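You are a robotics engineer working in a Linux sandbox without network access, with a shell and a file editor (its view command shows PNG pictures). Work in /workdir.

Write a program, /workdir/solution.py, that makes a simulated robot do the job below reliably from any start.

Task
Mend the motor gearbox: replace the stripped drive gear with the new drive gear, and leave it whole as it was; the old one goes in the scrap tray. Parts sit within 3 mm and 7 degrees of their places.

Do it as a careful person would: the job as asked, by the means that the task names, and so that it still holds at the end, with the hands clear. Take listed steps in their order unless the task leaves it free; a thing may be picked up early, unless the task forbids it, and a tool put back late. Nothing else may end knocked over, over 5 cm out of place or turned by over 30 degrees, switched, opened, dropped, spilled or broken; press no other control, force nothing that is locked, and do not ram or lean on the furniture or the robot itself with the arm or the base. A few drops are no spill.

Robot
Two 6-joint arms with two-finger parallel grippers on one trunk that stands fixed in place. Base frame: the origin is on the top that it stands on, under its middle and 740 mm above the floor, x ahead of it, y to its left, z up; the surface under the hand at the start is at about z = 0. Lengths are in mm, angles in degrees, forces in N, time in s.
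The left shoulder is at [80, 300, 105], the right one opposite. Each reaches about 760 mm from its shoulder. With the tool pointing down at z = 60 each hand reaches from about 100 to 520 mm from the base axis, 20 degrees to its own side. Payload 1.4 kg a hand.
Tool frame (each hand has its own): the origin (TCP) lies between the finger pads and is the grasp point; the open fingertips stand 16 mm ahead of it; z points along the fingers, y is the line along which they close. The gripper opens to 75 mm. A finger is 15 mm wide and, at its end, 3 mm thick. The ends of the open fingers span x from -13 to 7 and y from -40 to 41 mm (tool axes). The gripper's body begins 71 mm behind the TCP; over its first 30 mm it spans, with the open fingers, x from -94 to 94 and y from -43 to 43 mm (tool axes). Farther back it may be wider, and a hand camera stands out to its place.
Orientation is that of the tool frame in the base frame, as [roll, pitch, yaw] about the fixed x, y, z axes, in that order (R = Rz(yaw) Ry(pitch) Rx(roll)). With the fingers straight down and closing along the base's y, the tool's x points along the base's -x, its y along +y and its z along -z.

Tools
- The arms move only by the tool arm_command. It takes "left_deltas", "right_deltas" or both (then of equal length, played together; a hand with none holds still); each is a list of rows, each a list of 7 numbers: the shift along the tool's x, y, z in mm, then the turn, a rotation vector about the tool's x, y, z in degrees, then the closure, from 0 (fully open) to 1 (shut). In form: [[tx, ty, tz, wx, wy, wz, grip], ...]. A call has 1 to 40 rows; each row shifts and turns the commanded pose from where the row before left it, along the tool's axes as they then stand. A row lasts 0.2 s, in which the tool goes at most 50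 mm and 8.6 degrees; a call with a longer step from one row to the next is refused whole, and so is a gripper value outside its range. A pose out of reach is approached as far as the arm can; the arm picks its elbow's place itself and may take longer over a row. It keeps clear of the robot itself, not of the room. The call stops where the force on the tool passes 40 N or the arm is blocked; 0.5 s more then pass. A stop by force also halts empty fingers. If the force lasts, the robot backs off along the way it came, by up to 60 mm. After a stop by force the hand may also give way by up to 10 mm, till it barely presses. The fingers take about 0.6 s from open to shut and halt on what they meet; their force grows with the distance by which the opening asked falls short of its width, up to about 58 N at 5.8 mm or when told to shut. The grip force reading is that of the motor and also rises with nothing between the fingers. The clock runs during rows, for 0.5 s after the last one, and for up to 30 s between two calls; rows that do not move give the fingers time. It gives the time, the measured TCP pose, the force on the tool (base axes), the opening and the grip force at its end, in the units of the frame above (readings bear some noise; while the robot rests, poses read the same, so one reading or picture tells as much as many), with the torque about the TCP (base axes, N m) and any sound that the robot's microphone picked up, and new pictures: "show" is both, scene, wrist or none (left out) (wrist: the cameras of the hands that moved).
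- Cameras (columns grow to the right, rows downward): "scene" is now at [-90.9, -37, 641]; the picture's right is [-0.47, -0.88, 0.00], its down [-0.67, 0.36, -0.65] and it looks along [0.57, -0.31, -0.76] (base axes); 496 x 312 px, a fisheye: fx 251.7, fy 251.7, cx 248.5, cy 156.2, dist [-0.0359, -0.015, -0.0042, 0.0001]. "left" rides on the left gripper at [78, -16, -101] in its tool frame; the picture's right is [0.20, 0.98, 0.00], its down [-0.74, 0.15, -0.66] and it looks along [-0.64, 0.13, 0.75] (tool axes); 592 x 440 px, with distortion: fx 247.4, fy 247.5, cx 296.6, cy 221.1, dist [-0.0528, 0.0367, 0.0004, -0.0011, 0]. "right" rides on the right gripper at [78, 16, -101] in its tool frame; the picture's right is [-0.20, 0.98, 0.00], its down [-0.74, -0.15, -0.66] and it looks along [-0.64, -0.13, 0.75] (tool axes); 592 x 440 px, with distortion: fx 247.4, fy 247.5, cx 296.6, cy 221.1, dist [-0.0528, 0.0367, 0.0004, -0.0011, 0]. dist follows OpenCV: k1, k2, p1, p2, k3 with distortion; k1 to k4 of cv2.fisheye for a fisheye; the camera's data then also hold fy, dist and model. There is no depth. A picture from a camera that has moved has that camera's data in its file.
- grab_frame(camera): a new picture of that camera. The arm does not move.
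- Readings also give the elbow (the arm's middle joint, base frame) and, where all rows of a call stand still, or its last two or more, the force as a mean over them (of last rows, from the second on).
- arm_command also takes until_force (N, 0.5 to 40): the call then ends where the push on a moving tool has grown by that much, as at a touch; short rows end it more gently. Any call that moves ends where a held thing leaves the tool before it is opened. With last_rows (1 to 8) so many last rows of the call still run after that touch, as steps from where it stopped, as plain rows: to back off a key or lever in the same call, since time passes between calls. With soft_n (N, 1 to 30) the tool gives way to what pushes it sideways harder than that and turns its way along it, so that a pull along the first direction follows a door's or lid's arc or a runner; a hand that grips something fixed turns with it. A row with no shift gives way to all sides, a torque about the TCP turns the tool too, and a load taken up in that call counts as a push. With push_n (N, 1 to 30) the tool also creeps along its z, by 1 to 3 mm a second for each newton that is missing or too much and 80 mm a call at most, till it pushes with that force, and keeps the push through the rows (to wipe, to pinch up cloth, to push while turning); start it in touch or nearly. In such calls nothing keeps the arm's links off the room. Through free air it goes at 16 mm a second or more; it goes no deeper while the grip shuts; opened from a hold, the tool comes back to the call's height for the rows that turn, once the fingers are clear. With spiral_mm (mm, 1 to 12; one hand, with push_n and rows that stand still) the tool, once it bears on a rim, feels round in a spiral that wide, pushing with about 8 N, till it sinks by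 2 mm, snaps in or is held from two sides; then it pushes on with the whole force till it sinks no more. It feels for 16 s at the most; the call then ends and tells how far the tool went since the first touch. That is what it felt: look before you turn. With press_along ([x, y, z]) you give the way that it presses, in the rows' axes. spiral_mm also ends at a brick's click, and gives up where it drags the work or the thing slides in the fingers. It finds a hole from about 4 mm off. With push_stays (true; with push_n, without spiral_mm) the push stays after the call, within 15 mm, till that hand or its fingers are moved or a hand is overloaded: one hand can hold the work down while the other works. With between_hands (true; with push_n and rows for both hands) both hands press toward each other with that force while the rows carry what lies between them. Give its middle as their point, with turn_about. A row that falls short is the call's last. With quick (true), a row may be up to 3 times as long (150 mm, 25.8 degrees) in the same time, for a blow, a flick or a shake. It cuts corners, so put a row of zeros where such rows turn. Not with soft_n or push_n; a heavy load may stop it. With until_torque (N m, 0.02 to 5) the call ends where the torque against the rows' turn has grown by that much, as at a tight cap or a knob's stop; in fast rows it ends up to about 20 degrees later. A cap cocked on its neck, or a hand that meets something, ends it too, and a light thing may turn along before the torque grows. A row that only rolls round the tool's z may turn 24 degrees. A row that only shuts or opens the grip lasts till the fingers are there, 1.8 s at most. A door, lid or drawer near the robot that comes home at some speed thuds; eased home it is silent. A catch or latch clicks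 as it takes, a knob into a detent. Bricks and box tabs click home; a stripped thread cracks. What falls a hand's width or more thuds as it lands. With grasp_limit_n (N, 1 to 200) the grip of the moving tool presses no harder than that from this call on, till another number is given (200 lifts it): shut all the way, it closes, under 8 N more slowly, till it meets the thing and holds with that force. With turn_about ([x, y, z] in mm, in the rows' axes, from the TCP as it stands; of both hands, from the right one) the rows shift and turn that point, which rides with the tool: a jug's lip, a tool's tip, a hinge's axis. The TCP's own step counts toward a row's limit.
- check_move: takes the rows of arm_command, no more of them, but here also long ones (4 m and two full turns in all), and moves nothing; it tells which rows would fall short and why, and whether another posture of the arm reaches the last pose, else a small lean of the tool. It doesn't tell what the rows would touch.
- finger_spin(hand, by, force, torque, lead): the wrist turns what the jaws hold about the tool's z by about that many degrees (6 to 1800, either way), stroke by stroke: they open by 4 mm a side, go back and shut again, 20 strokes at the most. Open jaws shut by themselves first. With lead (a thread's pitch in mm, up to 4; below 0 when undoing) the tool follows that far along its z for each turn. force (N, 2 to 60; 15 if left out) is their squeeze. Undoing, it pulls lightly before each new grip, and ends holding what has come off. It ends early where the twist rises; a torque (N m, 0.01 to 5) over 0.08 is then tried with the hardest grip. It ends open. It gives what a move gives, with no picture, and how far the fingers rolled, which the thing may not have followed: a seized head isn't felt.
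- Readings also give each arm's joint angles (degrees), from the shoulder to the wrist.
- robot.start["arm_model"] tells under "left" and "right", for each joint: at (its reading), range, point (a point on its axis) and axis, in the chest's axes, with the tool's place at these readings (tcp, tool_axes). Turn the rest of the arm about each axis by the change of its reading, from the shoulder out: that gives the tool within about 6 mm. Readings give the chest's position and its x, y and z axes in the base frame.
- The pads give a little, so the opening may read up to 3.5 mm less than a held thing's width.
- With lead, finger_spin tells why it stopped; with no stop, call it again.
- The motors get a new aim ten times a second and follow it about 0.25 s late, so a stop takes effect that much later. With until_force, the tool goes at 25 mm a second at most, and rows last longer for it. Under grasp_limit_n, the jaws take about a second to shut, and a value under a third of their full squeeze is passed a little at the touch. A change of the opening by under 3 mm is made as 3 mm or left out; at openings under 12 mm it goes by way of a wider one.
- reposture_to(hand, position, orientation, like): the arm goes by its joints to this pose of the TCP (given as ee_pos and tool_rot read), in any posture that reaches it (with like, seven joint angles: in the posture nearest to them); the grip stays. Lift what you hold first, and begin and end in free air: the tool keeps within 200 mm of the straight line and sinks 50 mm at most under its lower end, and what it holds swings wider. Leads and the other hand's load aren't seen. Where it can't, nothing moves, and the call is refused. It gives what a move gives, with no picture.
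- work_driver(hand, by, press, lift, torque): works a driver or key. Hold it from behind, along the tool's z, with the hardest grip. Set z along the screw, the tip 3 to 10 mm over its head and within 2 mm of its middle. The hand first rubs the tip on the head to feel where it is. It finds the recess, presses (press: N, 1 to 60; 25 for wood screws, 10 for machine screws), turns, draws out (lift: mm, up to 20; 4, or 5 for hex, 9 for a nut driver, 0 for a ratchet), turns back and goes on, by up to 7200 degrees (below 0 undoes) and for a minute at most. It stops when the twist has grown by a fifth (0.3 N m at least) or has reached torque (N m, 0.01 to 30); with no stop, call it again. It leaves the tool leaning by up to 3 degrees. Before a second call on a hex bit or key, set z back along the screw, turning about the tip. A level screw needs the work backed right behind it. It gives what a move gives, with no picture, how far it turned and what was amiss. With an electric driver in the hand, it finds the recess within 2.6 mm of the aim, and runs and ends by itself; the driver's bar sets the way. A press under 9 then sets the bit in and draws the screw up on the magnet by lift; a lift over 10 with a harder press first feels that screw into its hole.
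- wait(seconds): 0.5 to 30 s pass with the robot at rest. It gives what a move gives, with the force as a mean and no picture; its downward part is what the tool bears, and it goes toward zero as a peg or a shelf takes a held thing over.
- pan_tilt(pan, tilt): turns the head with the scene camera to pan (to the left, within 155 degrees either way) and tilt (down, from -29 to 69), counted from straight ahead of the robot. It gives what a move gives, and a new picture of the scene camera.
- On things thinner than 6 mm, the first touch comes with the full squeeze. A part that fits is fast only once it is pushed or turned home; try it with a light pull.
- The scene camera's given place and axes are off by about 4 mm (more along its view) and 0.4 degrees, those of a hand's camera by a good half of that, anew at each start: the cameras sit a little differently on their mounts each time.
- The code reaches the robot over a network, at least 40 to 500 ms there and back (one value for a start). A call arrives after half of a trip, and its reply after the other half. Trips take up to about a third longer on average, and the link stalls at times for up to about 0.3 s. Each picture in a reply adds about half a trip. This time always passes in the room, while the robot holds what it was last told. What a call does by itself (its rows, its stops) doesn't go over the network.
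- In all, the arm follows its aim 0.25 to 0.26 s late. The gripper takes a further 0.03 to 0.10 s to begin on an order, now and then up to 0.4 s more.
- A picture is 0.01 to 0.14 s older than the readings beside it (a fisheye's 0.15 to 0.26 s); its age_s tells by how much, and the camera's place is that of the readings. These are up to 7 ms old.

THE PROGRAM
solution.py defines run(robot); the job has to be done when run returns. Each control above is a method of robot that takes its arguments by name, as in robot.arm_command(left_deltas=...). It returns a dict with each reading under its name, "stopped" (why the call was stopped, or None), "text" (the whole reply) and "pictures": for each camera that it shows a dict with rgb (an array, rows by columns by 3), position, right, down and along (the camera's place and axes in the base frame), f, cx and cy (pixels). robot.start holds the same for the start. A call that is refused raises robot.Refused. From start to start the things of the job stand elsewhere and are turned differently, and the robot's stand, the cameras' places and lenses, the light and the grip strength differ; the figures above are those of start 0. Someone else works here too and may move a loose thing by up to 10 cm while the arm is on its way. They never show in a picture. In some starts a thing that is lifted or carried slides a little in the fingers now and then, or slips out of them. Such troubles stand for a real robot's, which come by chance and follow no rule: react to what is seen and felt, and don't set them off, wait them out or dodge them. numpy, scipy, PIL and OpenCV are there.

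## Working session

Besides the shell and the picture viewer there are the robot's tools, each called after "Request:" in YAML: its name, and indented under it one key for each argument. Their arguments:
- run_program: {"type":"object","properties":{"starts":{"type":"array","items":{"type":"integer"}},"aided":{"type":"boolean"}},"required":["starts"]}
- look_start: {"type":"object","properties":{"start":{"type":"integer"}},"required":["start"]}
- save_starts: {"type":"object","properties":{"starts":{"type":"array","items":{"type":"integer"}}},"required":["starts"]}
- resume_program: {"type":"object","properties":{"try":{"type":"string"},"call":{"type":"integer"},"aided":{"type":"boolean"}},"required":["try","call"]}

Start 0 reads:
time_s: 0.0
left_ee_pos: [398.7, 295.7, 120.3]
left_tool_rot: [-179.6, -0.5, -180.0]
left_contact_force: [-0.5, 0.8, 0.1]
left_ft_torque: [0.01, -0.01, -0.02]
left_grip_width: 75.0
left_grasp_force: 0.1
left_joint angles: [0.5, 25.4, 0.0, 74.5, 80.6, 89.6, 0.5]
left_elbow: [193.1, 298.8, 343.0]
right_ee_pos: [397.0, -296.2, 120.6]
right_tool_rot: [179.7, -1.7, -180.0]
right_contact_force: [1.1, -0.4, 0.4]
right_ft_torque: [-0.04, 0.01, 0.01]
right_grip_width: 75.0
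right_grasp_force: 0.1
right_joint angles: [0.4, 26.2, 0.0, 73.6, 81.9, 89.7, 0.4]
right_elbow: [196.1, -299.1, 342.1]
chest position: [-0.0, -0.2, 105.0]
chest axes: [[1.0, 0.0, 0.0], [0.0, 1.0, 0.0], [0.0, 0.0, 1.0]]
head pan, tilt: [-28.2, 49.4]
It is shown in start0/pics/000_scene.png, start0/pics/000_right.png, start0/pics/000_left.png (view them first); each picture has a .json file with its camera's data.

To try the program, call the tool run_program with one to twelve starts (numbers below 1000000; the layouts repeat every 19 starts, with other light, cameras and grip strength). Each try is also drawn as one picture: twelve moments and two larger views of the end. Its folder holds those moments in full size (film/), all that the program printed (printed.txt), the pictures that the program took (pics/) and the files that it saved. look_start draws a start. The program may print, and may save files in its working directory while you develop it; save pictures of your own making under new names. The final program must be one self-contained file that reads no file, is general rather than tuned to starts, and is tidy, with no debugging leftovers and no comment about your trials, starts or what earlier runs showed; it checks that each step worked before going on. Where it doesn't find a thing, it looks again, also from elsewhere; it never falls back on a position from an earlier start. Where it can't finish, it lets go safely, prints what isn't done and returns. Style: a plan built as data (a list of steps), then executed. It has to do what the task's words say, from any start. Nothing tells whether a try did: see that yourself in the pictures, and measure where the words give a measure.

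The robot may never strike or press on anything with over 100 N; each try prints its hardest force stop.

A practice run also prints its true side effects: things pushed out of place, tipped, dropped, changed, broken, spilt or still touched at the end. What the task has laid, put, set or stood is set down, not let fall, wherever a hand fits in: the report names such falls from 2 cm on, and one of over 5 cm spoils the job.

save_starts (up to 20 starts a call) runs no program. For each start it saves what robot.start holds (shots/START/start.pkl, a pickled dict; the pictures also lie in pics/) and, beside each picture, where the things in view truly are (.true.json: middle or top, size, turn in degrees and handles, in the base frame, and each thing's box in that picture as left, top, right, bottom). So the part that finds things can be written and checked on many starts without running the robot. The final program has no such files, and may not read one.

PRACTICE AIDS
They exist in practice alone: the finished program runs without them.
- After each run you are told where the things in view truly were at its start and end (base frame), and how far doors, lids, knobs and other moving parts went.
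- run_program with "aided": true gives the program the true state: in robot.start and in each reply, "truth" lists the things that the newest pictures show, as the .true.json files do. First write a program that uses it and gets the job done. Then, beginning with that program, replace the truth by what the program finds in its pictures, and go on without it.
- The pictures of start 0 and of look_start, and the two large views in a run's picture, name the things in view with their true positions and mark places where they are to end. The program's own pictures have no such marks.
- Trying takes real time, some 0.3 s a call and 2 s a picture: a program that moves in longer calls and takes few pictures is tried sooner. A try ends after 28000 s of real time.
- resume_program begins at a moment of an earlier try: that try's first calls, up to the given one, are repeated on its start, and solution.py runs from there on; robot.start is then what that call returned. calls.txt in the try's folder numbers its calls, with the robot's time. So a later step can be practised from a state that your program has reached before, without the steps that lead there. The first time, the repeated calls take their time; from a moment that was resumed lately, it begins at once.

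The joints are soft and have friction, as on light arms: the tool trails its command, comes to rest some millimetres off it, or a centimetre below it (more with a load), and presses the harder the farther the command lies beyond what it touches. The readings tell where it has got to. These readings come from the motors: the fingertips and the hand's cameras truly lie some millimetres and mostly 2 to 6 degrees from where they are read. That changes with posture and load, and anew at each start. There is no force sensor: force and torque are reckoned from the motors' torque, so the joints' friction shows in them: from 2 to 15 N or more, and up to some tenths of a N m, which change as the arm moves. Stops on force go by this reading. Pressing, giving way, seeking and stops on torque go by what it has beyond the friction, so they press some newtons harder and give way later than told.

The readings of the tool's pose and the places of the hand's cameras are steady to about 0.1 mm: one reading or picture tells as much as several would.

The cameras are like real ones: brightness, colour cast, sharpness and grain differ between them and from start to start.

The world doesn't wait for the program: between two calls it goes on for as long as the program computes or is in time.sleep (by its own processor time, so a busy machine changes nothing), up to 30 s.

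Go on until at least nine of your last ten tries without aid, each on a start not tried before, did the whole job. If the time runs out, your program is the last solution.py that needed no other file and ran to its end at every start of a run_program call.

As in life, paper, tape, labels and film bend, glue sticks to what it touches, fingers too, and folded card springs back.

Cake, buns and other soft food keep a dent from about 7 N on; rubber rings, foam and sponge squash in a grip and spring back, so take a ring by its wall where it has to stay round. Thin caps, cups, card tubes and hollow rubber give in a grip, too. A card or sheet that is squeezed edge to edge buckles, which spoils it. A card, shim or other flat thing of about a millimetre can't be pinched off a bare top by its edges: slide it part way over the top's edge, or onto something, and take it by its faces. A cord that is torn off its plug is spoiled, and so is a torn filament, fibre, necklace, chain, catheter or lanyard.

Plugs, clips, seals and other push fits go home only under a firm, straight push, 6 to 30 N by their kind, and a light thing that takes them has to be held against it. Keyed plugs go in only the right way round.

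```bash
cd /workdir; ls -laR . | head -60; cat start0/pics/*.json; nproc; free -g; python3 -c "import cv2, numpy, scipy; print(cv2.__version__, numpy.__version__, scipy.__version__)"
```

```text
.:
total 16
drwxr-xr-x  4 agent agent 4096 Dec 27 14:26 .
drwxr-xr-x 22 root  root  4096 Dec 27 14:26 ..
drwxr-xr-x  2 agent agent 4096 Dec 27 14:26 pics
drwxr-xr-x  3 agent agent 4096 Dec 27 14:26 start0

./pics:
total 8
drwxr-xr-x 2 agent agent 4096 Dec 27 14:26 .
drwxr-xr-x 4 agent agent 4096 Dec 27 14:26 ..

./start0:
total 12
drwxr-xr-x 3 agent agent 4096 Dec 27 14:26 .
drwxr-xr-x 4 agent agent 4096 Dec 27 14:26 ..
drwxr-xr-x 2 agent agent 4096 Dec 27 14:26 pics

./start0/pics:
total 908
drwxr-xr-x 2 agent agent   4096 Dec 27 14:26 .
drwxr-xr-x 3 agent agent   4096 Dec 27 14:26 ..
-rw-r--r-- 1 agent agent    274 Jan  1  1970 000_left.json
-rw-r--r-- 1 agent agent 381151 Jan  1  1970 000_left.png
-rw-r--r-- 1 agent agent    276 Jan  1  1970 000_right.json
-rw-r--r-- 1 agent agent 315475 Jan  1  1970 000_right.png
-rw-r--r-- 1 agent agent    272 Jan  1  1970 000_scene.json
-rw-r--r-- 1 agent agent 201255 Jan  1  1970 000_scene.png
{"position": [321.4, 279.8, 220.6], "right": [-0.2039, 0.9789, -0.004], "down": [0.7439, 0.1576, 0.6494], "along": [0.6364, 0.1294, -0.7604], "f": 247.4, "cx": 296.6, "cy": 221.1, "fy": 247.5, "dist": [-0.0528, 0.0367, 0.0004, -0.0011, 0], "model": "radial", "age_s": 0.048}{"position": [321.2, -279.5, 222.2], "right": [0.2014, 0.9795, 0.0008], "down": [0.7573, -0.1562, 0.6341], "along": [0.6212, -0.1271, -0.7733], "f": 247.4, "cx": 296.6, "cy": 221.1, "fy": 247.5, "dist": [-0.0528, 0.0367, 0.0004, -0.0011, 0], "model": "radial", "age_s": 0.032}{"position": [-90.9, -37.0, 641.0], "right": [-0.4726, -0.8813, 0.0], "down": [-0.6687, 0.3586, -0.6513], "along":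 [0.574, -0.3078, -0.7588], "f": 251.7, "cx": 248.5, "cy": 156.2, "fy": 251.7, "dist": [-0.0359, -0.015, -0.0042, 0.0001], "model": "fisheye", "age_s": 0.194}2
               total        used        free      shared  buff/cache   available
Mem:               3           0           3           0           0           3
Swap:              0           0           0
4.12.0 2.3.5 1.16.1
```

View /workdir/start0/pics/000_scene.png

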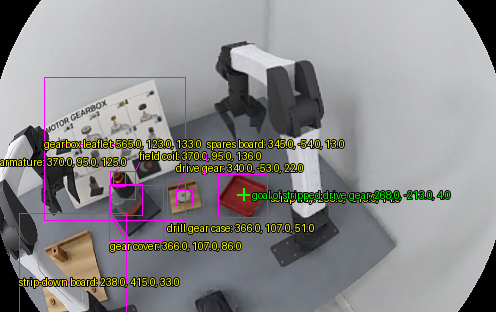

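View /workdir/start0/pics/000_right.png

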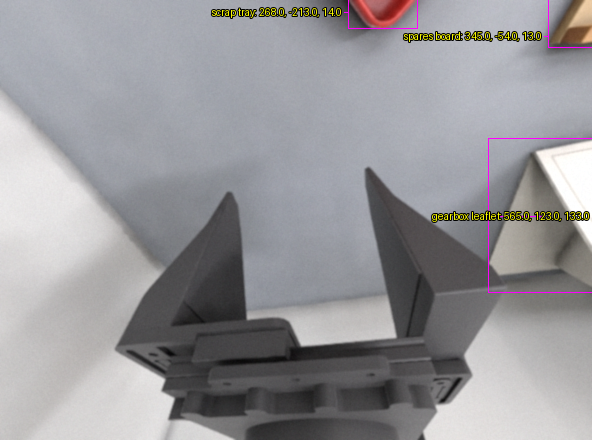

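View /workdir/start0/pics/000_left.png

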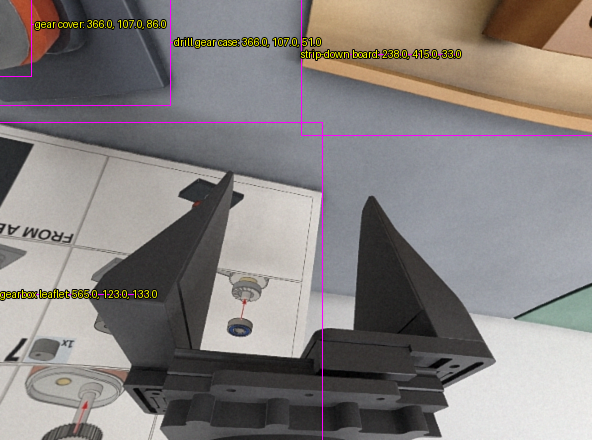

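Request:
save_starts:
  starts: [0,1,2,3,4,5,6,7,8,9,10,11,12,13,14,15,16,17,18]

```text
shots/0: start.pkl, pics/000_scene.true.json, pics/000_right.true.json, pics/000_left.true.json
shots/1: start.pkl, pics/000_scene.true.json, pics/000_right.true.json, pics/000_left.true.json
shots/2: start.pkl, pics/000_scene.true.json, pics/000_right.true.json, pics/000_left.true.json
shots/3: start.pkl, pics/000_scene.true.json, pics/000_right.true.json, pics/000_left.true.json
shots/4: start.pkl, pics/000_scene.true.json, pics/000_right.true.json, pics/000_left.true.json
shots/5: start.pkl, pics/000_scene.true.json, pics/000_right.true.json, pics/000_left.true.json
shots/6: start.pkl, pics/000_scene.true.json, pics/000_right.true.json, pics/000_left.true.json
shots/7: start.pkl, pics/000_scene.true.json, pics/000_right.true.json, pics/000_left.true.json
shots/8: start.pkl, pics/000_scene.true.json, pics/000_right.true.json, pics/000_left.true.json
shots/9: start.pkl, pics/000_scene.true.json, pics/000_right.true.json, pics/000_left.true.json
shots/10: start.pkl, pics/000_scene.true.json, pics/000_right.true.json, pics/000_left.true.json
shots/11: start.pkl, pics/000_scene.true.json, pics/000_right.true.json, pics/000_left.true.json
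shots/12: start.pkl, pics/000_scene.true.json, pics/000_right.true.json, pics/000_left.true.json
shots/13: start.pkl, pics/000_scene.true.json, pics/000_right.true.json, pics/000_left.true.json
shots/14: start.pkl, pics/000_scene.true.json, pics/000_right.true.json, pics/000_left.true.json
shots/15: start.pkl, pics/000_scene.true.json, pics/000_right.true.json, pics/000_left.true.json
shots/16: start.pkl, pics/000_scene.true.json, pics/000_right.true.json, pics/000_left.true.json
shots/17: start.pkl, pics/000_scene.true.json, pics/000_right.true.json, pics/000_left.true.json
shots/18: start.pkl, pics/000_scene.true.json, pics/000_right.true.json, pics/000_left.true.json
```

```bash
cd /workdir; ls -R shots/0; for c in scene left right; do cat shots/0/pics/000_$c.true.json; echo; done; python3 -c "
import pickle
d=pickle.load(open('shots/0/start.pkl','rb'))
for k,v in d.items():
    if k=='pictures':
        for c,p in v.items(): print(c,{a:(b if a!='rgb' else b.shape) for a,b in p.items()})
    else: print(k,repr(v))
"
```

```text
shots/0:
pics
start.pkl

shots/0/pics:
000_left.json
000_left.png
000_left.true.json
000_right.json
000_right.png
000_right.true.json
000_scene.json
000_scene.png
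000_scene.true.json
{"time_s": 0.0, "things": [{"name": "drill gear case", "centre": [366.0, 107.0, 51.0], "size": [132.0, 110.0, 102.0], "yaw": -71.0, "tilt": 0, "foot_top_z": [0.0, 103.0], "box": [109, 185, 163, 240]}, {"name": "drive gear", "centre": [340.0, -53.0, 22.0], "size": [43.0, 42.0, 10.0], "yaw": -100.0, "tilt": 0, "foot_top_z": [17.0, 27.0], "box": [176, 190, 192, 205]}, {"name": "armature", "centre": [370.0, 95.0, 125.0], "size": [34.0, 34.0, 138.0], "yaw": -71.0, "tilt": 0, "foot_top_z": [56.0, 194.0], "box": [113, 171, 125, 186]}, {"name": "field coil", "centre": [370.0, 95.0, 136.0], "size": [55.0, 54.0, 52.0], "yaw": -71.0, "tilt": 0, "foot_top_z": [110.0, 162.0], "box": [110, 171, 135, 199]}, {"name": "gear cover", "centre": [366.0, 107.0, 86.0], "size": [79.0, 56.0, 48.0], "yaw": -71.0, "tilt": 0, "foot_top_z": [62.0, 110.0], "box": [110, 184, 142, 215]}, {"name": "scrap", "top": [268.0, -213.0, 4.0], "size": [104.0, 104.0], "yaw": -56.0}, {"name": "scrap tray", "centre": [268.0, -213.0, 14.0], "size": [110.0, 110.0, 28.0], "yaw": -56.0, "tilt": 0, "foot_top_z": [0.0, 28.0], "box": [218, 174, 267, 217]}, {"name": "strip-down board", "centre": [238.0, 415.0, 33.0], "size": [270.0, 230.0, 65.0], "yaw": -88.0, "tilt": 0, "foot_top_z": [0.0, 65.0], "box": [19, 213, 126, 348]}, {"name": "gearbox leaflet", "centre": [565.0, 123.0, 133.0], "size": [420.0, 193.0, 265.0], "yaw": -90.0, "tilt": 0, "foot_top_z": [0.0, 265.0], "box": [44, 77, 185, 220]}, {"name": "spares board", "centre": [345.0, -54.0, 13.0], "size": [90.0, 90.0, 25.0], "yaw": -100.0, "tilt": 0, "foot_top_z": [0.0, 25.0], "box": [167, 179, 203, 215]}]}
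{"time_s": 0.0, "things": [{"name": "drill gear case", "centre": [366.0, 107.0, 51.0], "size": [132.0, 110.0, 102.0], "yaw": -71.0, "tilt": 0, "foot_top_z": [0.0, 103.0], "box": [-30, -24, 170, 105]}, {"name": "drive gear", "centre": [340.0, -53.0, 22.0], "size": [43.0, 42.0, 10.0], "yaw": -100.0, "tilt": 0, "foot_top_z": [17.0, 27.0]}, {"name": "armature", "centre": [370.0, 95.0, 125.0], "size": [34.0, 34.0, 138.0], "yaw": -71.0, "tilt": 0, "foot_top_z": [56.0, 194.0]}, {"name": "field coil", "centre": [370.0, 95.0, 136.0], "size": [55.0, 54.0, 52.0], "yaw": -71.0, "tilt": 0, "foot_top_z": [110.0, 162.0]}, {"name": "gear cover", "centre": [366.0, 107.0, 86.0], "size": [79.0, 56.0, 48.0], "yaw": -71.0, "tilt": 0, "foot_top_z": [62.0, 110.0], "box": [-30, -24, 31, 76]}, {"name": "scrap", "top": [268.0, -213.0, 4.0], "size": [104.0, 104.0], "yaw": -56.0}, {"name": "scrap tray", "centre": [268.0, -213.0, 14.0], "size": [110.0, 110.0, 28.0], "yaw": -56.0, "tilt": 0, "foot_top_z": [0.0, 28.0]}, {"name": "strip-down board", "centre": [238.0, 415.0, 33.0], "size": [270.0, 230.0, 65.0], "yaw": -88.0, "tilt": 0, "foot_top_z": [0.0, 65.0], "box": [301, -22, 621, 135]}, {"name": "gearbox leaflet", "centre": [565.0, 123.0, 133.0], "size": [420.0, 193.0, 265.0], "yaw": -90.0, "tilt": 0, "foot_top_z": [0.0, 265.0], "box": [-31, 122, 322, 466]}, {"name": "spares board", "centre": [345.0, -54.0, 13.0], "size": [90.0, 90.0, 25.0], "yaw": -100.0, "tilt": 0, "foot_top_z": [0.0, 25.0]}]}
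{"time_s": 0.0, "things": [{"name": "drill gear case", "centre": [366.0, 107.0, 51.0], "size": [132.0, 110.0, 102.0], "yaw": -71.0, "tilt": 0, "foot_top_z": [0.0, 103.0]}, {"name": "drive gear", "centre": [340.0, -53.0, 22.0], "size": [43.0, 42.0, 10.0], "yaw": -100.0, "tilt": 0, "foot_top_z": [17.0, 27.0]}, {"name": "armature", "centre": [370.0, 95.0, 125.0], "size": [34.0, 34.0, 138.0], "yaw": -71.0, "tilt": 0, "foot_top_z": [56.0, 194.0]}, {"name": "field coil", "centre": [370.0, 95.0, 136.0], "size": [55.0, 54.0, 52.0], "yaw": -71.0, "tilt": 0, "foot_top_z": [110.0, 162.0]}, {"name": "gear cover", "centre": [366.0, 107.0, 86.0], "size": [79.0, 56.0, 48.0], "yaw": -71.0, "tilt": 0, "foot_top_z": [62.0, 110.0]}, {"name": "scrap", "top": [268.0, -213.0, 4.0], "size": [104.0, 104.0], "yaw": -56.0}, {"name": "scrap tray", "centre": [268.0, -213.0, 14.0], "size": [110.0, 110.0, 28.0], "yaw": -56.0, "tilt": 0, "foot_top_z": [0.0, 28.0], "box": [348, -2, 417, 28]}, {"name": "strip-down board", "centre": [238.0, 415.0, 33.0], "size": [270.0, 230.0, 65.0], "yaw": -88.0, "tilt": 0, "foot_top_z": [0.0, 65.0]}, {"name": "gearbox leaflet", "centre": [565.0, 123.0, 133.0], "size": [420.0, 193.0, 265.0], "yaw": -90.0, "tilt": 0, "foot_top_z": [0.0, 265.0], "box": [488, 138, 601, 292]}, {"name": "spares board", "centre": [345.0, -54.0, 13.0], "size": [90.0, 90.0, 25.0], "yaw": -100.0, "tilt": 0, "foot_top_z": [0.0, 25.0], "box": [548, -22, 621, 47]}]}
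stopped None
text 'time_s: 0.0\nleft_ee_pos: [398.7, 295.7, 120.3]\nleft_tool_rot: [-179.6, -0.5, -180.0]\nleft_contact_force: [-0.5, 0.8, 0.1]\nleft_ft_torque: [0.01, -0.01, -0.02]\nleft_grip_width: 75.0\nleft_grasp_force: 0.1\nleft_joint angles: [0.5, 25.4, 0.0, 74.5, 80.6, 89.6, 0.5]\nleft_elbow: [193.1, 298.8, 343.0]\nright_ee_pos: [397.0, -296.2, 120.6]\nright_tool_rot: [179.7, -1.7, -180.0]\nright_contact_force: [1.1, -0.4, 0.4]\nright_ft_torque: [-0.04, 0.01, 0.01]\nright_grip_width: 75.0\nright_grasp_force: 0.1\nright_joint angles: [0.4, 26.2, 0.0, 73.6, 81.9, 89.7, 0.4]\nright_elbow: [196.1, -299.1, 342.1]\nchest position: [-0.0, -0.2, 105.0]\nchest axes: [[1.0, 0.0, 0.0], [0.0, 1.0, 0.0], [0.0, 0.0, 1.0]]\nhead pan, tilt: [-28.2, 49.4]'
time_s 0.0
left_ee_pos [398.7, 295.7, 120.3]
left_tool_rot [-179.6, -0.5, -180.0]
left_contact_force [-0.5, 0.8, 0.1]
left_ft_torque [0.01, -0.01, -0.02]
left_grip_width 75.0
left_grasp_force 0.1
left_joint angles [0.5, 25.4, 0.0, 74.5, 80.6, 89.6, 0.5]
left_elbow [193.1, 298.8, 343.0]
right_ee_pos [397.0, -296.2, 120.6]
right_tool_rot [179.7, -1.7, -180.0]
right_contact_force [1.1, -0.4, 0.4]
right_ft_torque [-0.04, 0.01, 0.01]
right_grip_width 75.0
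right_grasp_force 0.1
right_joint angles [0.4, 26.2, 0.0, 73.6, 81.9, 89.7, 0.4]
right_elbow [196.1, -299.1, 342.1]
chest position [-0.0, -0.2, 105.0]
chest axes [[1.0, 0.0, 0.0], [0.0, 1.0, 0.0], [0.0, 0.0, 1.0]]
head pan, tilt [-28.2, 49.4]
scene {'position': array([-90.9, -37. , 641. ]), 'right': array([-0.4726, -0.8813,  0.    ]), 'down': array([-0.6687,  0.3586, -0.6513]), 'along': array([ 0.574 , -0.3078, -0.7588]), 'f': 251.7, 'cx': 248.5, 'cy': 156.2, 'fy': 251.7, 'dist': array([-0.0359, -0.015 , -0.0042,  0.0001]), 'model': 'fisheye', 'age_s': 0.194, 'rgb': (312, 496, 3)}
right {'position': array([ 321.2, -279.5,  222.2]), 'right': array([2.014e-01, 9.795e-01, 8.000e-04]), 'down': array([ 0.7573, -0.1562,  0.6341]), 'along': array([ 0.6212, -0.1271, -0.7733]), 'f': 247.4, 'cx': 296.6, 'cy': 221.1, 'fy': 247.5, 'dist': array([-0.0528,  0.0367,  0.0004, -0.0011,  0.    ]), 'model': 'radial', 'age_s': 0.032, 'rgb': (440, 592, 3)}
left {'position': array([321.4, 279.8, 220.6]), 'right': array([-0.2039,  0.9789, -0.004 ]), 'down': array([0.7439, 0.1576, 0.6494]), 'along': array([ 0.6364,  0.1294, -0.7604]), 'f': 247.4, 'cx': 296.6, 'cy': 221.1, 'fy': 247.5, 'dist': array([-0.0528,  0.0367,  0.0004, -0.0011,  0.    ]), 'model': 'radial', 'age_s': 0.048, 'rgb': (440, 592, 3)}
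arm_model {'left': {'at': [0.47, 25.43, 0.0, 74.51, 80.58, 89.6, 0.48], 'range': [[-148.0, 173.0], [-88.0, 118.0], [0.0, 0.0], [2.0, 175.0], [-88.0, 88.0], [2.0, 178.0], [-118.0, 118.0]], 'point': [[60.0, 300.0, -40.9], [80.0, 299.8, 0.0], [80.0, 299.8, 0.0], [193.4, 298.9, 238.5], [445.0, 296.8, 255.3], [483.8, 296.5, 180.9], [444.0, 296.6, 146.0]], 'axis': [[0.0, 0.0, -1.0], [0.0082, 1.0, 0.0], [0.0, 0.0, 0.0], [0.0082, 1.0, 0.0], [0.0082, 1.0, 0.0], [0.9999, -0.0082, -0.0091], [0.0092, 0.0068, 0.9999]], 'slides': [False, False, False, False, False, False, False], 'tcp': [398.8, 295.7, 15.4], 'tool_axes': [[-1.0, -0.0002, 0.0092], [-0.0002, 1.0, -0.0068], [-0.0092, -0.0068, -0.9999]]}, 'right': {'at': [0.45, 26.18, 0.0, 73.6, 81.9, 89.65, 0.4], 'range': [[-148.0, 173.0], [-88.0, 118.0], [0.0, 0.0], [2.0, 175.0], [-88.0, 88.0], [2.0, 178.0], [-118.0, 118.0]], 'point': [[60.0, -300.0, -40.9], [80.0, -299.8, 0.0], [80.0, -299.8, 0.0], [196.5, -298.9, 237.0], [448.1, -297.0, 254.4], [485.4, -296.7, 179.3], [444.9, -296.8, 145.2]], 'axis': [[0.0, 0.0, 1.0], [-0.0078, 1.0, 0.0], [0.0, 0.0, 0.0], [-0.0078, 1.0, 0.0], [-0.0078, 1.0, 0.0], [-0.9995, -0.0078, 0.0294], [-0.0295, 0.0058, -0.9996]], 'slides': [False, False, False, False, False, False, False], 'tcp': [397.0, -296.1, 15.6], 'tool_axes': [[-0.9996, -0.0008, 0.0295], [-0.0006, 1.0, 0.0059], [-0.0295, 0.0058, -0.9996]]}}
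```

```bash
cd /workdir; cat > /tmp/m.py <<'E'
import pickle, json, numpy as np, cv2
from PIL import Image
ims=[]
for s in range(19):
    d=pickle.load(open(f'shots/{s}/start.pkl','rb'))
    t=json.load(open(f'shots/{s}/pics/000_scene.true.json'))
    print(s,d['head pan, tilt'],d['left_ee_pos'],d['right_ee_pos'],d['chest position'])
    for th in t['things']:
        print('    ',th['name'],th.get('centre',th.get('top')),th['size'],th['yaw'],th.get('foot_top_z'))
    ims.append(d['pictures']['scene']['rgb'])
ims.append(np.zeros_like(ims[0]))
Image.fromarray(np.vstack([np.hstack(ims[i*3:i*3+3]) for i in range(3)])).save('/tmp/a.png')
Image.fromarray(np.vstack([np.hstack(ims[9+i*3:9+i*3+3]) for i in range(3)])).save('/tmp/b.png')
E
python3 /tmp/m.py
```

```text
0 [-28.2, 49.4] [398.7, 295.7, 120.3] [397.0, -296.2, 120.6] [-0.0, -0.2, 105.0]
     drill gear case [366.0, 107.0, 51.0] [132.0, 110.0, 102.0] -71.0 [0.0, 103.0]
     drive gear [340.0, -53.0, 22.0] [43.0, 42.0, 10.0] -100.0 [17.0, 27.0]
     armature [370.0, 95.0, 125.0] [34.0, 34.0, 138.0] -71.0 [56.0, 194.0]
     field coil [370.0, 95.0, 136.0] [55.0, 54.0, 52.0] -71.0 [110.0, 162.0]
     gear cover [366.0, 107.0, 86.0] [79.0, 56.0, 48.0] -71.0 [62.0, 110.0]
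     scrap [268.0, -213.0, 4.0] [104.0, 104.0] -56.0 None
     scrap tray [268.0, -213.0, 14.0] [110.0, 110.0, 28.0] -56.0 [0.0, 28.0]
     strip-down board [238.0, 415.0, 33.0] [270.0, 230.0, 65.0] -88.0 [0.0, 65.0]
     gearbox leaflet [565.0, 123.0, 133.0] [420.0, 193.0, 265.0] -90.0 [0.0, 265.0]
     spares board [345.0, -54.0, 13.0] [90.0, 90.0, 25.0] -100.0 [0.0, 25.0]
1 [12.7, 66.4] [396.7, 296.4, 115.4] [397.1, -295.6, 120.7] [0.0, -0.0, 105.0]
     drill gear case [379.0, 113.0, 51.0] [132.0, 110.0, 102.0] -67.0 [0.0, 103.0]
     drive gear [327.0, -53.0, 22.0] [43.0, 42.0, 10.0] -81.0 [17.0, 27.0]
     armature [384.0, 101.0, 125.0] [34.0, 34.0, 138.0] -67.0 [56.0, 194.0]
     field coil [384.0, 101.0, 136.0] [55.0, 54.0, 52.0] -67.0 [110.0, 162.0]
     gear cover [379.0, 113.0, 86.0] [79.0, 56.0, 48.0] -67.0 [62.0, 110.0]
     scrap [344.0, -209.0, 4.0] [104.0, 104.0] -79.0 None
     scrap tray [344.0, -209.0, 14.0] [110.0, 110.0, 28.0] -79.0 [0.0, 28.0]
     strip-down board [300.0, 397.0, 33.0] [270.0, 230.0, 65.0] -74.0 [0.0, 65.0]
     gearbox leaflet [594.0, 190.0, 133.0] [420.0, 193.0, 265.0] -93.0 [0.0, 265.0]
     spares board [332.0, -53.0, 13.0] [90.0, 90.0, 25.0] -81.0 [0.0, 25.0]
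2 [11.2, 57.0] [394.4, 295.7, 117.5] [396.7, -295.6, 121.7] [-0.0, 0.1, 105.2]
     drill gear case [225.0, 62.0, 51.0] [132.0, 110.0, 102.0] -57.0 [0.0, 103.0]
     drive gear [372.0, -99.0, 22.0] [43.0, 42.0, 10.0] -99.0 [17.0, 27.0]
     armature [232.0, 51.0, 125.0] [34.0, 34.0, 138.0] -57.0 [56.0, 194.0]
     field coil [232.0, 51.0, 136.0] [55.0, 54.0, 52.0] -57.0 [110.0, 162.0]
     gear cover [225.0, 62.0, 86.0] [79.0, 56.0, 48.0] -57.0 [62.0, 110.0]
     scrap [316.0, -274.0, 4.0] [104.0, 104.0] -126.0 None
     scrap tray [316.0, -274.0, 14.0] [110.0, 110.0, 28.0] -126.0 [0.0, 28.0]
     strip-down board [273.0, 369.0, 33.0] [270.0, 230.0, 65.0] -81.0 [0.0, 65.0]
     spares board [377.0, -100.0, 13.0] [90.0, 90.0, 25.0] -99.0 [0.0, 25.0]
     gearbox leaflet [552.0, 49.0, 133.0] [420.0, 193.0, 265.0] -87.0 [0.0, 265.0]
3 [-15.5, 41.0] [397.8, 295.2, 115.0] [398.3, -296.0, 120.3] [0.3, 0.0, 105.2]
     drill gear case [369.0, 160.0, 51.0] [132.0, 110.0, 102.0] -58.0 [0.0, 103.0]
     drive gear [374.0, 6.0, 22.0] [43.0, 42.0, 10.0] -89.0 [17.0, 27.0]
     armature [376.0, 149.0, 125.0] [34.0, 34.0, 138.0] -58.0 [56.0, 194.0]
     field coil [376.0, 149.0, 136.0] [55.0, 54.0, 52.0] -58.0 [110.0, 162.0]
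     gear cover [369.0, 160.0, 86.0] [79.0, 56.0, 48.0] -58.0 [62.0, 110.0]
     scrap [388.0, -164.0, 4.0] [104.0, 104.0] -91.0 None
     scrap tray [388.0, -164.0, 14.0] [110.0, 110.0, 28.0] -91.0 [0.0, 28.0]
     strip-down board [253.0, 426.0, 33.0] [270.0, 230.0, 65.0] -86.0 [0.0, 65.0]
     gearbox leaflet [571.0, 126.0, 133.0] [420.0, 193.0, 265.0] -91.0 [0.0, 265.0]
     spares board [379.0, 6.0, 13.0] [90.0, 90.0, 25.0] -89.0 [0.0, 25.0]
4 [-16.4, 65.5] [397.3, 296.6, 121.4] [395.4, -296.1, 123.7] [0.2, 0.2, 105.0]
     drill gear case [260.0, 101.0, 51.0] [132.0, 110.0, 102.0] -61.0 [0.0, 103.0]
     drive gear [357.0, -56.0, 22.0] [43.0, 42.0, 10.0] -87.0 [17.0, 27.0]
     armature [266.0, 89.0, 125.0] [34.0, 34.0, 138.0] -61.0 [56.0, 194.0]
     field coil [266.0, 89.0, 136.0] [55.0, 54.0, 52.0] -61.0 [110.0, 162.0]
     gear cover [260.0, 101.0, 86.0] [79.0, 56.0, 48.0] -61.0 [62.0, 110.0]
     scrap [379.0, -206.0, 4.0] [104.0, 104.0] -99.0 None
     scrap tray [379.0, -206.0, 14.0] [110.0, 110.0, 28.0] -99.0 [0.0, 28.0]
     strip-down board [341.0, 404.0, 33.0] [270.0, 230.0, 65.0] -88.0 [0.0, 65.0]
     gearbox leaflet [592.0, 110.0, 133.0] [420.0, 193.0, 265.0] -94.0 [0.0, 265.0]
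     spares board [362.0, -56.0, 13.0] [90.0, 90.0, 25.0] -87.0 [0.0, 25.0]
5 [-18.2, 34.7] [397.2, 296.4, 114.7] [398.0, -296.4, 120.1] [0.1, -0.1, 105.1]
     drill gear case [340.0, 111.0, 51.0] [132.0, 110.0, 102.0] -107.0 [0.0, 103.0]
     drive gear [331.0, -65.0, 22.0] [43.0, 42.0, 10.0] -93.0 [17.0, 27.0]
     armature [336.0, 99.0, 125.0] [34.0, 34.0, 138.0] -107.0 [56.0, 194.0]
     field coil [336.0, 99.0, 136.0] [55.0, 54.0, 52.0] -107.0 [110.0, 162.0]
     gear cover [340.0, 111.0, 86.0] [79.0, 56.0, 48.0] -107.0 [62.0, 110.0]
     scrap [318.0, -229.0, 4.0] [104.0, 104.0] -80.0 None
     scrap tray [318.0, -229.0, 14.0] [110.0, 110.0, 28.0] -80.0 [0.0, 28.0]
     strip-down board [280.0, 402.0, 33.0] [270.0, 230.0, 65.0] -105.0 [0.0, 65.0]
     spares board [336.0, -65.0, 13.0] [90.0, 90.0, 25.0] -93.0 [0.0, 25.0]
     gearbox leaflet [561.0, 51.0, 133.0] [420.0, 193.0, 265.0] -90.0 [0.0, 265.0]
6 [-14.7, 38.9] [396.8, 296.3, 113.1] [397.6, -296.5, 120.2] [-0.0, 0.0, 104.9]
     drill gear case [278.0, 66.0, 51.0] [132.0, 110.0, 102.0] -125.0 [0.0, 103.0]
     drive gear [370.0, -102.0, 22.0] [43.0, 42.0, 10.0] -69.0 [17.0, 27.0]
     armature [270.0, 55.0, 125.0] [34.0, 34.0, 138.0] -125.0 [56.0, 194.0]
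     field coil [270.0, 55.0, 136.0] [55.0, 54.0, 52.0] -125.0 [110.0, 162.0]
     gear cover [278.0, 66.0, 86.0] [79.0, 56.0, 48.0] -125.0 [62.0, 110.0]
     scrap [316.0, -258.0, 4.0] [104.0, 104.0] -97.0 None
     scrap tray [316.0, -258.0, 14.0] [110.0, 110.0, 28.0] -97.0 [0.0, 28.0]
     strip-down board [330.0, 383.0, 33.0] [270.0, 230.0, 65.0] -106.0 [0.0, 65.0]
     spares board [374.0, -101.0, 13.0] [90.0, 90.0, 25.0] -69.0 [0.0, 25.0]
     gearbox leaflet [602.0, 75.0, 133.0] [420.0, 193.0, 265.0] -91.0 [0.0, 265.0]
7 [-20.6, 68.8] [394.8, 296.1, 115.1] [397.5, -295.6, 120.8] [-0.1, 0.2, 105.0]
     drill gear case [236.0, 152.0, 51.0] [132.0, 110.0, 102.0] -105.0 [0.0, 103.0]
     drive gear [388.0, -52.0, 22.0] [43.0, 42.0, 10.0] -106.0 [17.0, 27.0]
     armature [233.0, 139.0, 125.0] [34.0, 34.0, 138.0] -105.0 [56.0, 194.0]
     field coil [233.0, 139.0, 136.0] [55.0, 54.0, 52.0] -105.0 [110.0, 162.0]
     gear cover [236.0, 152.0, 86.0] [79.0, 56.0, 48.0] -105.0 [62.0, 110.0]
     scrap [335.0, -196.0, 4.0] [104.0, 104.0] -87.0 None
     scrap tray [335.0, -196.0, 14.0] [110.0, 110.0, 28.0] -87.0 [0.0, 28.0]
     strip-down board [302.0, 417.0, 33.0] [270.0, 230.0, 65.0] -68.0 [0.0, 65.0]
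     gearbox leaflet [596.0, 183.0, 133.0] [420.0, 193.0, 265.0] -94.0 [0.0, 265.0]
     spares board [393.0, -53.0, 13.0] [90.0, 90.0, 25.0] -106.0 [0.0, 25.0]
8 [7.6, 68.6] [397.6, 295.6, 115.6] [397.7, -296.3, 120.7] [0.2, 0.0, 105.0]
     drill gear case [316.0, 153.0, 51.0] [132.0, 110.0, 102.0] -107.0 [0.0, 103.0]
     drive gear [274.0, -7.0, 22.0] [43.0, 42.0, 10.0] -87.0 [17.0, 27.0]
     armature [312.0, 140.0, 125.0] [34.0, 34.0, 138.0] -107.0 [56.0, 194.0]
     field coil [312.0, 140.0, 136.0] [55.0, 54.0, 52.0] -107.0 [110.0, 162.0]
     gear cover [316.0, 153.0, 86.0] [79.0, 56.0, 48.0] -107.0 [62.0, 110.0]
     scrap [280.0, -172.0, 4.0] [104.0, 104.0] -89.0 None
     strip-down board [311.0, 412.0, 33.0] [270.0, 230.0, 65.0] -91.0 [0.0, 65.0]
     scrap tray [280.0, -172.0, 14.0] [110.0, 110.0, 28.0] -89.0 [0.0, 28.0]
     gearbox leaflet [556.0, 96.0, 133.0] [420.0, 193.0, 265.0] -93.0 [0.0, 265.0]
     spares board [279.0, -7.0, 13.0] [90.0, 90.0, 25.0] -87.0 [0.0, 25.0]
9 [9.8, 46.9] [395.9, 295.7, 115.5] [396.9, -295.8, 121.6] [0.2, -0.1, 105.0]
     drill gear case [287.0, 115.0, 51.0] [132.0, 110.0, 102.0] -116.0 [0.0, 103.0]
     drive gear [338.0, -41.0, 22.0] [43.0, 42.0, 10.0] -89.0 [17.0, 27.0]
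     armature [281.0, 104.0, 125.0] [34.0, 34.0, 138.0] -116.0 [56.0, 194.0]
     field coil [281.0, 104.0, 136.0] [55.0, 54.0, 52.0] -116.0 [110.0, 162.0]
     gear cover [287.0, 115.0, 86.0] [79.0, 56.0, 48.0] -116.0 [62.0, 110.0]
     scrap [410.0, -209.0, 4.0] [104.0, 104.0] -96.0 None
     scrap tray [410.0, -209.0, 14.0] [110.0, 110.0, 28.0] -96.0 [0.0, 28.0]
     strip-down board [270.0, 414.0, 33.0] [270.0, 230.0, 65.0] -96.0 [0.0, 65.0]
     gearbox leaflet [572.0, 127.0, 133.0] [420.0, 193.0, 265.0] -96.0 [0.0, 265.0]
     spares board [343.0, -41.0, 13.0] [90.0, 90.0, 25.0] -89.0 [0.0, 25.0]
10 [-4.4, 54.9] [397.0, 295.8, 114.7] [397.9, -295.9, 120.2] [-0.1, 0.2, 105.1]
     drill gear case [360.0, 145.0, 51.0] [132.0, 110.0, 102.0] -89.0 [0.0, 103.0]
     drive gear [335.0, -1.0, 22.0] [43.0, 42.0, 10.0] -99.0 [17.0, 27.0]
     armature [360.0, 132.0, 125.0] [34.0, 34.0, 138.0] -89.0 [56.0, 194.0]
     field coil [360.0, 132.0, 136.0] [55.0, 54.0, 52.0] -89.0 [110.0, 162.0]
     gear cover [360.0, 145.0, 86.0] [79.0, 56.0, 48.0] -89.0 [62.0, 110.0]
     scrap [265.0, -177.0, 4.0] [104.0, 104.0] -56.0 None
     gearbox leaflet [560.0, 175.0, 133.0] [420.0, 193.0, 265.0] -90.0 [0.0, 265.0]
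     strip-down board [294.0, 444.0, 33.0] [270.0, 230.0, 65.0] -108.0 [0.0, 65.0]
     scrap tray [265.0, -177.0, 14.0] [110.0, 110.0, 28.0] -56.0 [0.0, 28.0]
     spares board [340.0, -2.0, 13.0] [90.0, 90.0, 25.0] -99.0 [0.0, 25.0]
11 [-7.4, 60.8] [397.6, 296.0, 115.9] [398.0, -295.9, 120.6] [0.2, 0.1, 105.0]
     drill gear case [398.0, 135.0, 51.0] [132.0, 110.0, 102.0] -113.0 [0.0, 103.0]
     drive gear [375.0, -62.0, 22.0] [43.0, 42.0, 10.0] -89.0 [17.0, 27.0]
     armature [393.0, 123.0, 125.0] [34.0, 34.0, 138.0] -113.0 [56.0, 194.0]
     field coil [393.0, 123.0, 136.0] [55.0, 54.0, 52.0] -113.0 [110.0, 162.0]
     gear cover [398.0, 135.0, 86.0] [79.0, 56.0, 48.0] -113.0 [62.0, 110.0]
     scrap [292.0, -204.0, 4.0] [104.0, 104.0] -92.0 None
     scrap tray [292.0, -204.0, 14.0] [110.0, 110.0, 28.0] -92.0 [0.0, 28.0]
     strip-down board [265.0, 378.0, 33.0] [270.0, 230.0, 65.0] -91.0 [0.0, 65.0]
     gearbox leaflet [592.0, 182.0, 133.0] [420.0, 193.0, 265.0] -88.0 [0.0, 265.0]
     spares board [380.0, -62.0, 13.0] [90.0, 90.0, 25.0] -89.0 [0.0, 25.0]
12 [11.7, 60.7] [396.7, 295.3, 115.4] [397.3, -296.2, 120.7] [-0.0, 0.0, 104.9]
     drill gear case [354.0, 109.0, 51.0] [132.0, 110.0, 102.0] -131.0 [0.0, 103.0]
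     drive gear [337.0, -58.0, 22.0] [43.0, 42.0, 10.0] -88.0 [17.0, 27.0]
     armature [345.0, 99.0, 125.0] [34.0, 34.0, 138.0] -131.0 [56.0, 194.0]
     field coil [345.0, 99.0, 136.0] [55.0, 54.0, 52.0] -131.0 [110.0, 162.0]
     gear cover [354.0, 109.0, 86.0] [79.0, 56.0, 48.0] -131.0 [62.0, 110.0]
     scrap [354.0, -200.0, 4.0] [104.0, 104.0] -64.0 None
     scrap tray [354.0, -200.0, 14.0] [110.0, 110.0, 28.0] -64.0 [0.0, 28.0]
     strip-down board [267.0, 411.0, 33.0] [270.0, 230.0, 65.0] -75.0 [0.0, 65.0]
     gearbox leaflet [596.0, 192.0, 133.0] [420.0, 193.0, 265.0] -87.0 [0.0, 265.0]
     spares board [342.0, -58.0, 13.0] [90.0, 90.0, 25.0] -88.0 [0.0, 25.0]
13 [6.7, 43.3] [396.4, 295.5, 114.7] [398.3, -296.0, 120.0] [-0.2, 0.0, 105.0]
     drill gear case [360.0, 108.0, 51.0] [132.0, 110.0, 102.0] -107.0 [0.0, 103.0]
     drive gear [353.0, -47.0, 22.0] [43.0, 42.0, 10.0] -99.0 [17.0, 27.0]
     armature [356.0, 95.0, 125.0] [34.0, 34.0, 138.0] -107.0 [56.0, 194.0]
     field coil [356.0, 95.0, 136.0] [55.0, 54.0, 52.0] -107.0 [110.0, 162.0]
     gear cover [360.0, 108.0, 86.0] [79.0, 56.0, 48.0] -107.0 [62.0, 110.0]
     scrap [409.0, -194.0, 4.0] [104.0, 104.0] -115.0 None
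     scrap tray [409.0, -194.0, 14.0] [110.0, 110.0, 28.0] -115.0 [0.0, 28.0]
     strip-down board [299.0, 380.0, 33.0] [270.0, 230.0, 65.0] -114.0 [0.0, 65.0]
     gearbox leaflet [577.0, 210.0, 133.0] [420.0, 193.0, 265.0] -89.0 [0.0, 265.0]
     spares board [358.0, -47.0, 13.0] [90.0, 90.0, 25.0] -99.0 [0.0, 25.0]
14 [23.3, 46.4] [396.3, 295.7, 115.0] [397.1, -296.1, 120.6] [0.1, 0.0, 105.2]
     drill gear case [405.0, 115.0, 51.0] [132.0, 110.0, 102.0] -59.0 [0.0, 103.0]
     drive gear [367.0, -50.0, 22.0] [43.0, 42.0, 10.0] -92.0 [17.0, 27.0]
     armature [412.0, 104.0, 125.0] [34.0, 34.0, 138.0] -59.0 [56.0, 194.0]
     field coil [412.0, 104.0, 136.0] [55.0, 54.0, 52.0] -59.0 [110.0, 162.0]
     gear cover [405.0, 115.0, 86.0] [79.0, 56.0, 48.0] -59.0 [62.0, 110.0]
     scrap [414.0, -214.0, 4.0] [104.0, 104.0] -77.0 None
     scrap tray [414.0, -214.0, 14.0] [110.0, 110.0, 28.0] -77.0 [0.0, 28.0]
     strip-down board [277.0, 389.0, 33.0] [270.0, 230.0, 65.0] -91.0 [0.0, 65.0]
     gearbox leaflet [613.0, 171.0, 133.0] [420.0, 193.0, 265.0] -91.0 [0.0, 265.0]
     spares board [372.0, -50.0, 13.0] [90.0, 90.0, 25.0] -92.0 [0.0, 25.0]
15 [-33.5, 62.2] [396.5, 295.5, 115.6] [397.4, -296.7, 120.5] [0.0, 0.1, 105.0]
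     drill gear case [252.0, 35.0, 51.0] [132.0, 110.0, 102.0] -89.0 [0.0, 103.0]
     drive gear [321.0, -126.0, 22.0] [43.0, 42.0, 10.0] -119.0 [17.0, 27.0]
     armature [252.0, 22.0, 125.0] [34.0, 34.0, 138.0] -89.0 [56.0, 194.0]
     field coil [252.0, 22.0, 136.0] [55.0, 54.0, 52.0] -89.0 [110.0, 162.0]
     gear cover [252.0, 35.0, 86.0] [79.0, 56.0, 48.0] -89.0 [62.0, 110.0]
     scrap [373.0, -314.0, 4.0] [104.0, 104.0] -120.0 None
     scrap tray [373.0, -314.0, 14.0] [110.0, 110.0, 28.0] -120.0 [0.0, 28.0]
     strip-down board [298.0, 270.0, 33.0] [270.0, 230.0, 65.0] -96.0 [0.0, 65.0]
     spares board [326.0, -128.0, 13.0] [90.0, 90.0, 25.0] -119.0 [0.0, 25.0]
     gearbox leaflet [583.0, -22.0, 133.0] [420.0, 193.0, 265.0] -97.0 [0.0, 265.0]
16 [-15.5, 68.8] [396.4, 295.6, 108.8] [398.1, -295.8, 120.6] [0.0, -0.1, 105.0]
     drill gear case [422.0, 149.0, 51.0] [132.0, 110.0, 102.0] -102.0 [0.0, 103.0]
     drive gear [385.0, -41.0, 22.0] [43.0, 42.0, 10.0] -112.0 [17.0, 27.0]
     armature [419.0, 136.0, 125.0] [34.0, 34.0, 138.0] -102.0 [56.0, 194.0]
     field coil [419.0, 136.0, 136.0] [55.0, 54.0, 52.0] -102.0 [110.0, 162.0]
     gear cover [422.0, 149.0, 86.0] [79.0, 56.0, 48.0] -102.0 [62.0, 110.0]
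     scrap [328.0, -190.0, 4.0] [104.0, 104.0] -102.0 None
     scrap tray [328.0, -190.0, 14.0] [110.0, 110.0, 28.0] -102.0 [0.0, 28.0]
     strip-down board [307.0, 430.0, 33.0] [270.0, 230.0, 65.0] -104.0 [0.0, 65.0]
     gearbox leaflet [610.0, 125.0, 133.0] [420.0, 193.0, 265.0] -90.0 [0.0, 265.0]
     spares board [389.0, -43.0, 13.0] [90.0, 90.0, 25.0] -112.0 [0.0, 25.0]
17 [25.9, 57.8] [396.9, 295.8, 110.8] [397.9, -296.1, 119.8] [-0.0, 0.2, 105.0]
     drill gear case [364.0, 176.0, 51.0] [132.0, 110.0, 102.0] -57.0 [0.0, 103.0]
     drive gear [327.0, 1.0, 22.0] [43.0, 42.0, 10.0] -105.0 [17.0, 27.0]
     armature [371.0, 165.0, 125.0] [34.0, 34.0, 138.0] -57.0 [56.0, 194.0]
     field coil [371.0, 165.0, 136.0] [55.0, 54.0, 52.0] -57.0 [110.0, 162.0]
     gear cover [364.0, 176.0, 86.0] [79.0, 56.0, 48.0] -57.0 [62.0, 110.0]
     scrap [294.0, -156.0, 4.0] [104.0, 104.0] -107.0 None
     gearbox leaflet [560.0, 175.0, 133.0] [420.0, 193.0, 265.0] -90.0 [0.0, 265.0]
     scrap tray [294.0, -156.0, 14.0] [110.0, 110.0, 28.0] -107.0 [0.0, 28.0]
     strip-down board [254.0, 431.0, 33.0] [270.0, 230.0, 65.0] -86.0 [0.0, 65.0]
     spares board [332.0, 0.0, 13.0] [90.0, 90.0, 25.0] -105.0 [0.0, 25.0]
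18 [12.2, 68.7] [396.5, 296.0, 114.8] [397.8, -296.1, 120.5] [0.0, 0.1, 105.0]
     drill gear case [254.0, 136.0, 51.0] [132.0, 110.0, 102.0] -85.0 [0.0, 103.0]
     drive gear [325.0, -56.0, 22.0] [43.0, 42.0, 10.0] -94.0 [17.0, 27.0]
     armature [255.0, 123.0, 125.0] [34.0, 34.0, 138.0] -85.0 [56.0, 194.0]
     field coil [255.0, 123.0, 136.0] [55.0, 54.0, 52.0] -85.0 [110.0, 162.0]
     gear cover [254.0, 136.0, 86.0] [79.0, 56.0, 48.0] -85.0 [62.0, 110.0]
     scrap [349.0, -231.0, 4.0] [104.0, 104.0] -104.0 None
     scrap tray [349.0, -231.0, 14.0] [110.0, 110.0, 28.0] -104.0 [0.0, 28.0]
     strip-down board [355.0, 428.0, 33.0] [270.0, 230.0, 65.0] -98.0 [0.0, 65.0]
     spares board [330.0, -56.0, 13.0] [90.0, 90.0, 25.0] -94.0 [0.0, 25.0]
     gearbox leaflet [613.0, 113.0, 133.0] [420.0, 193.0, 265.0] -90.0 [0.0, 265.0]
```

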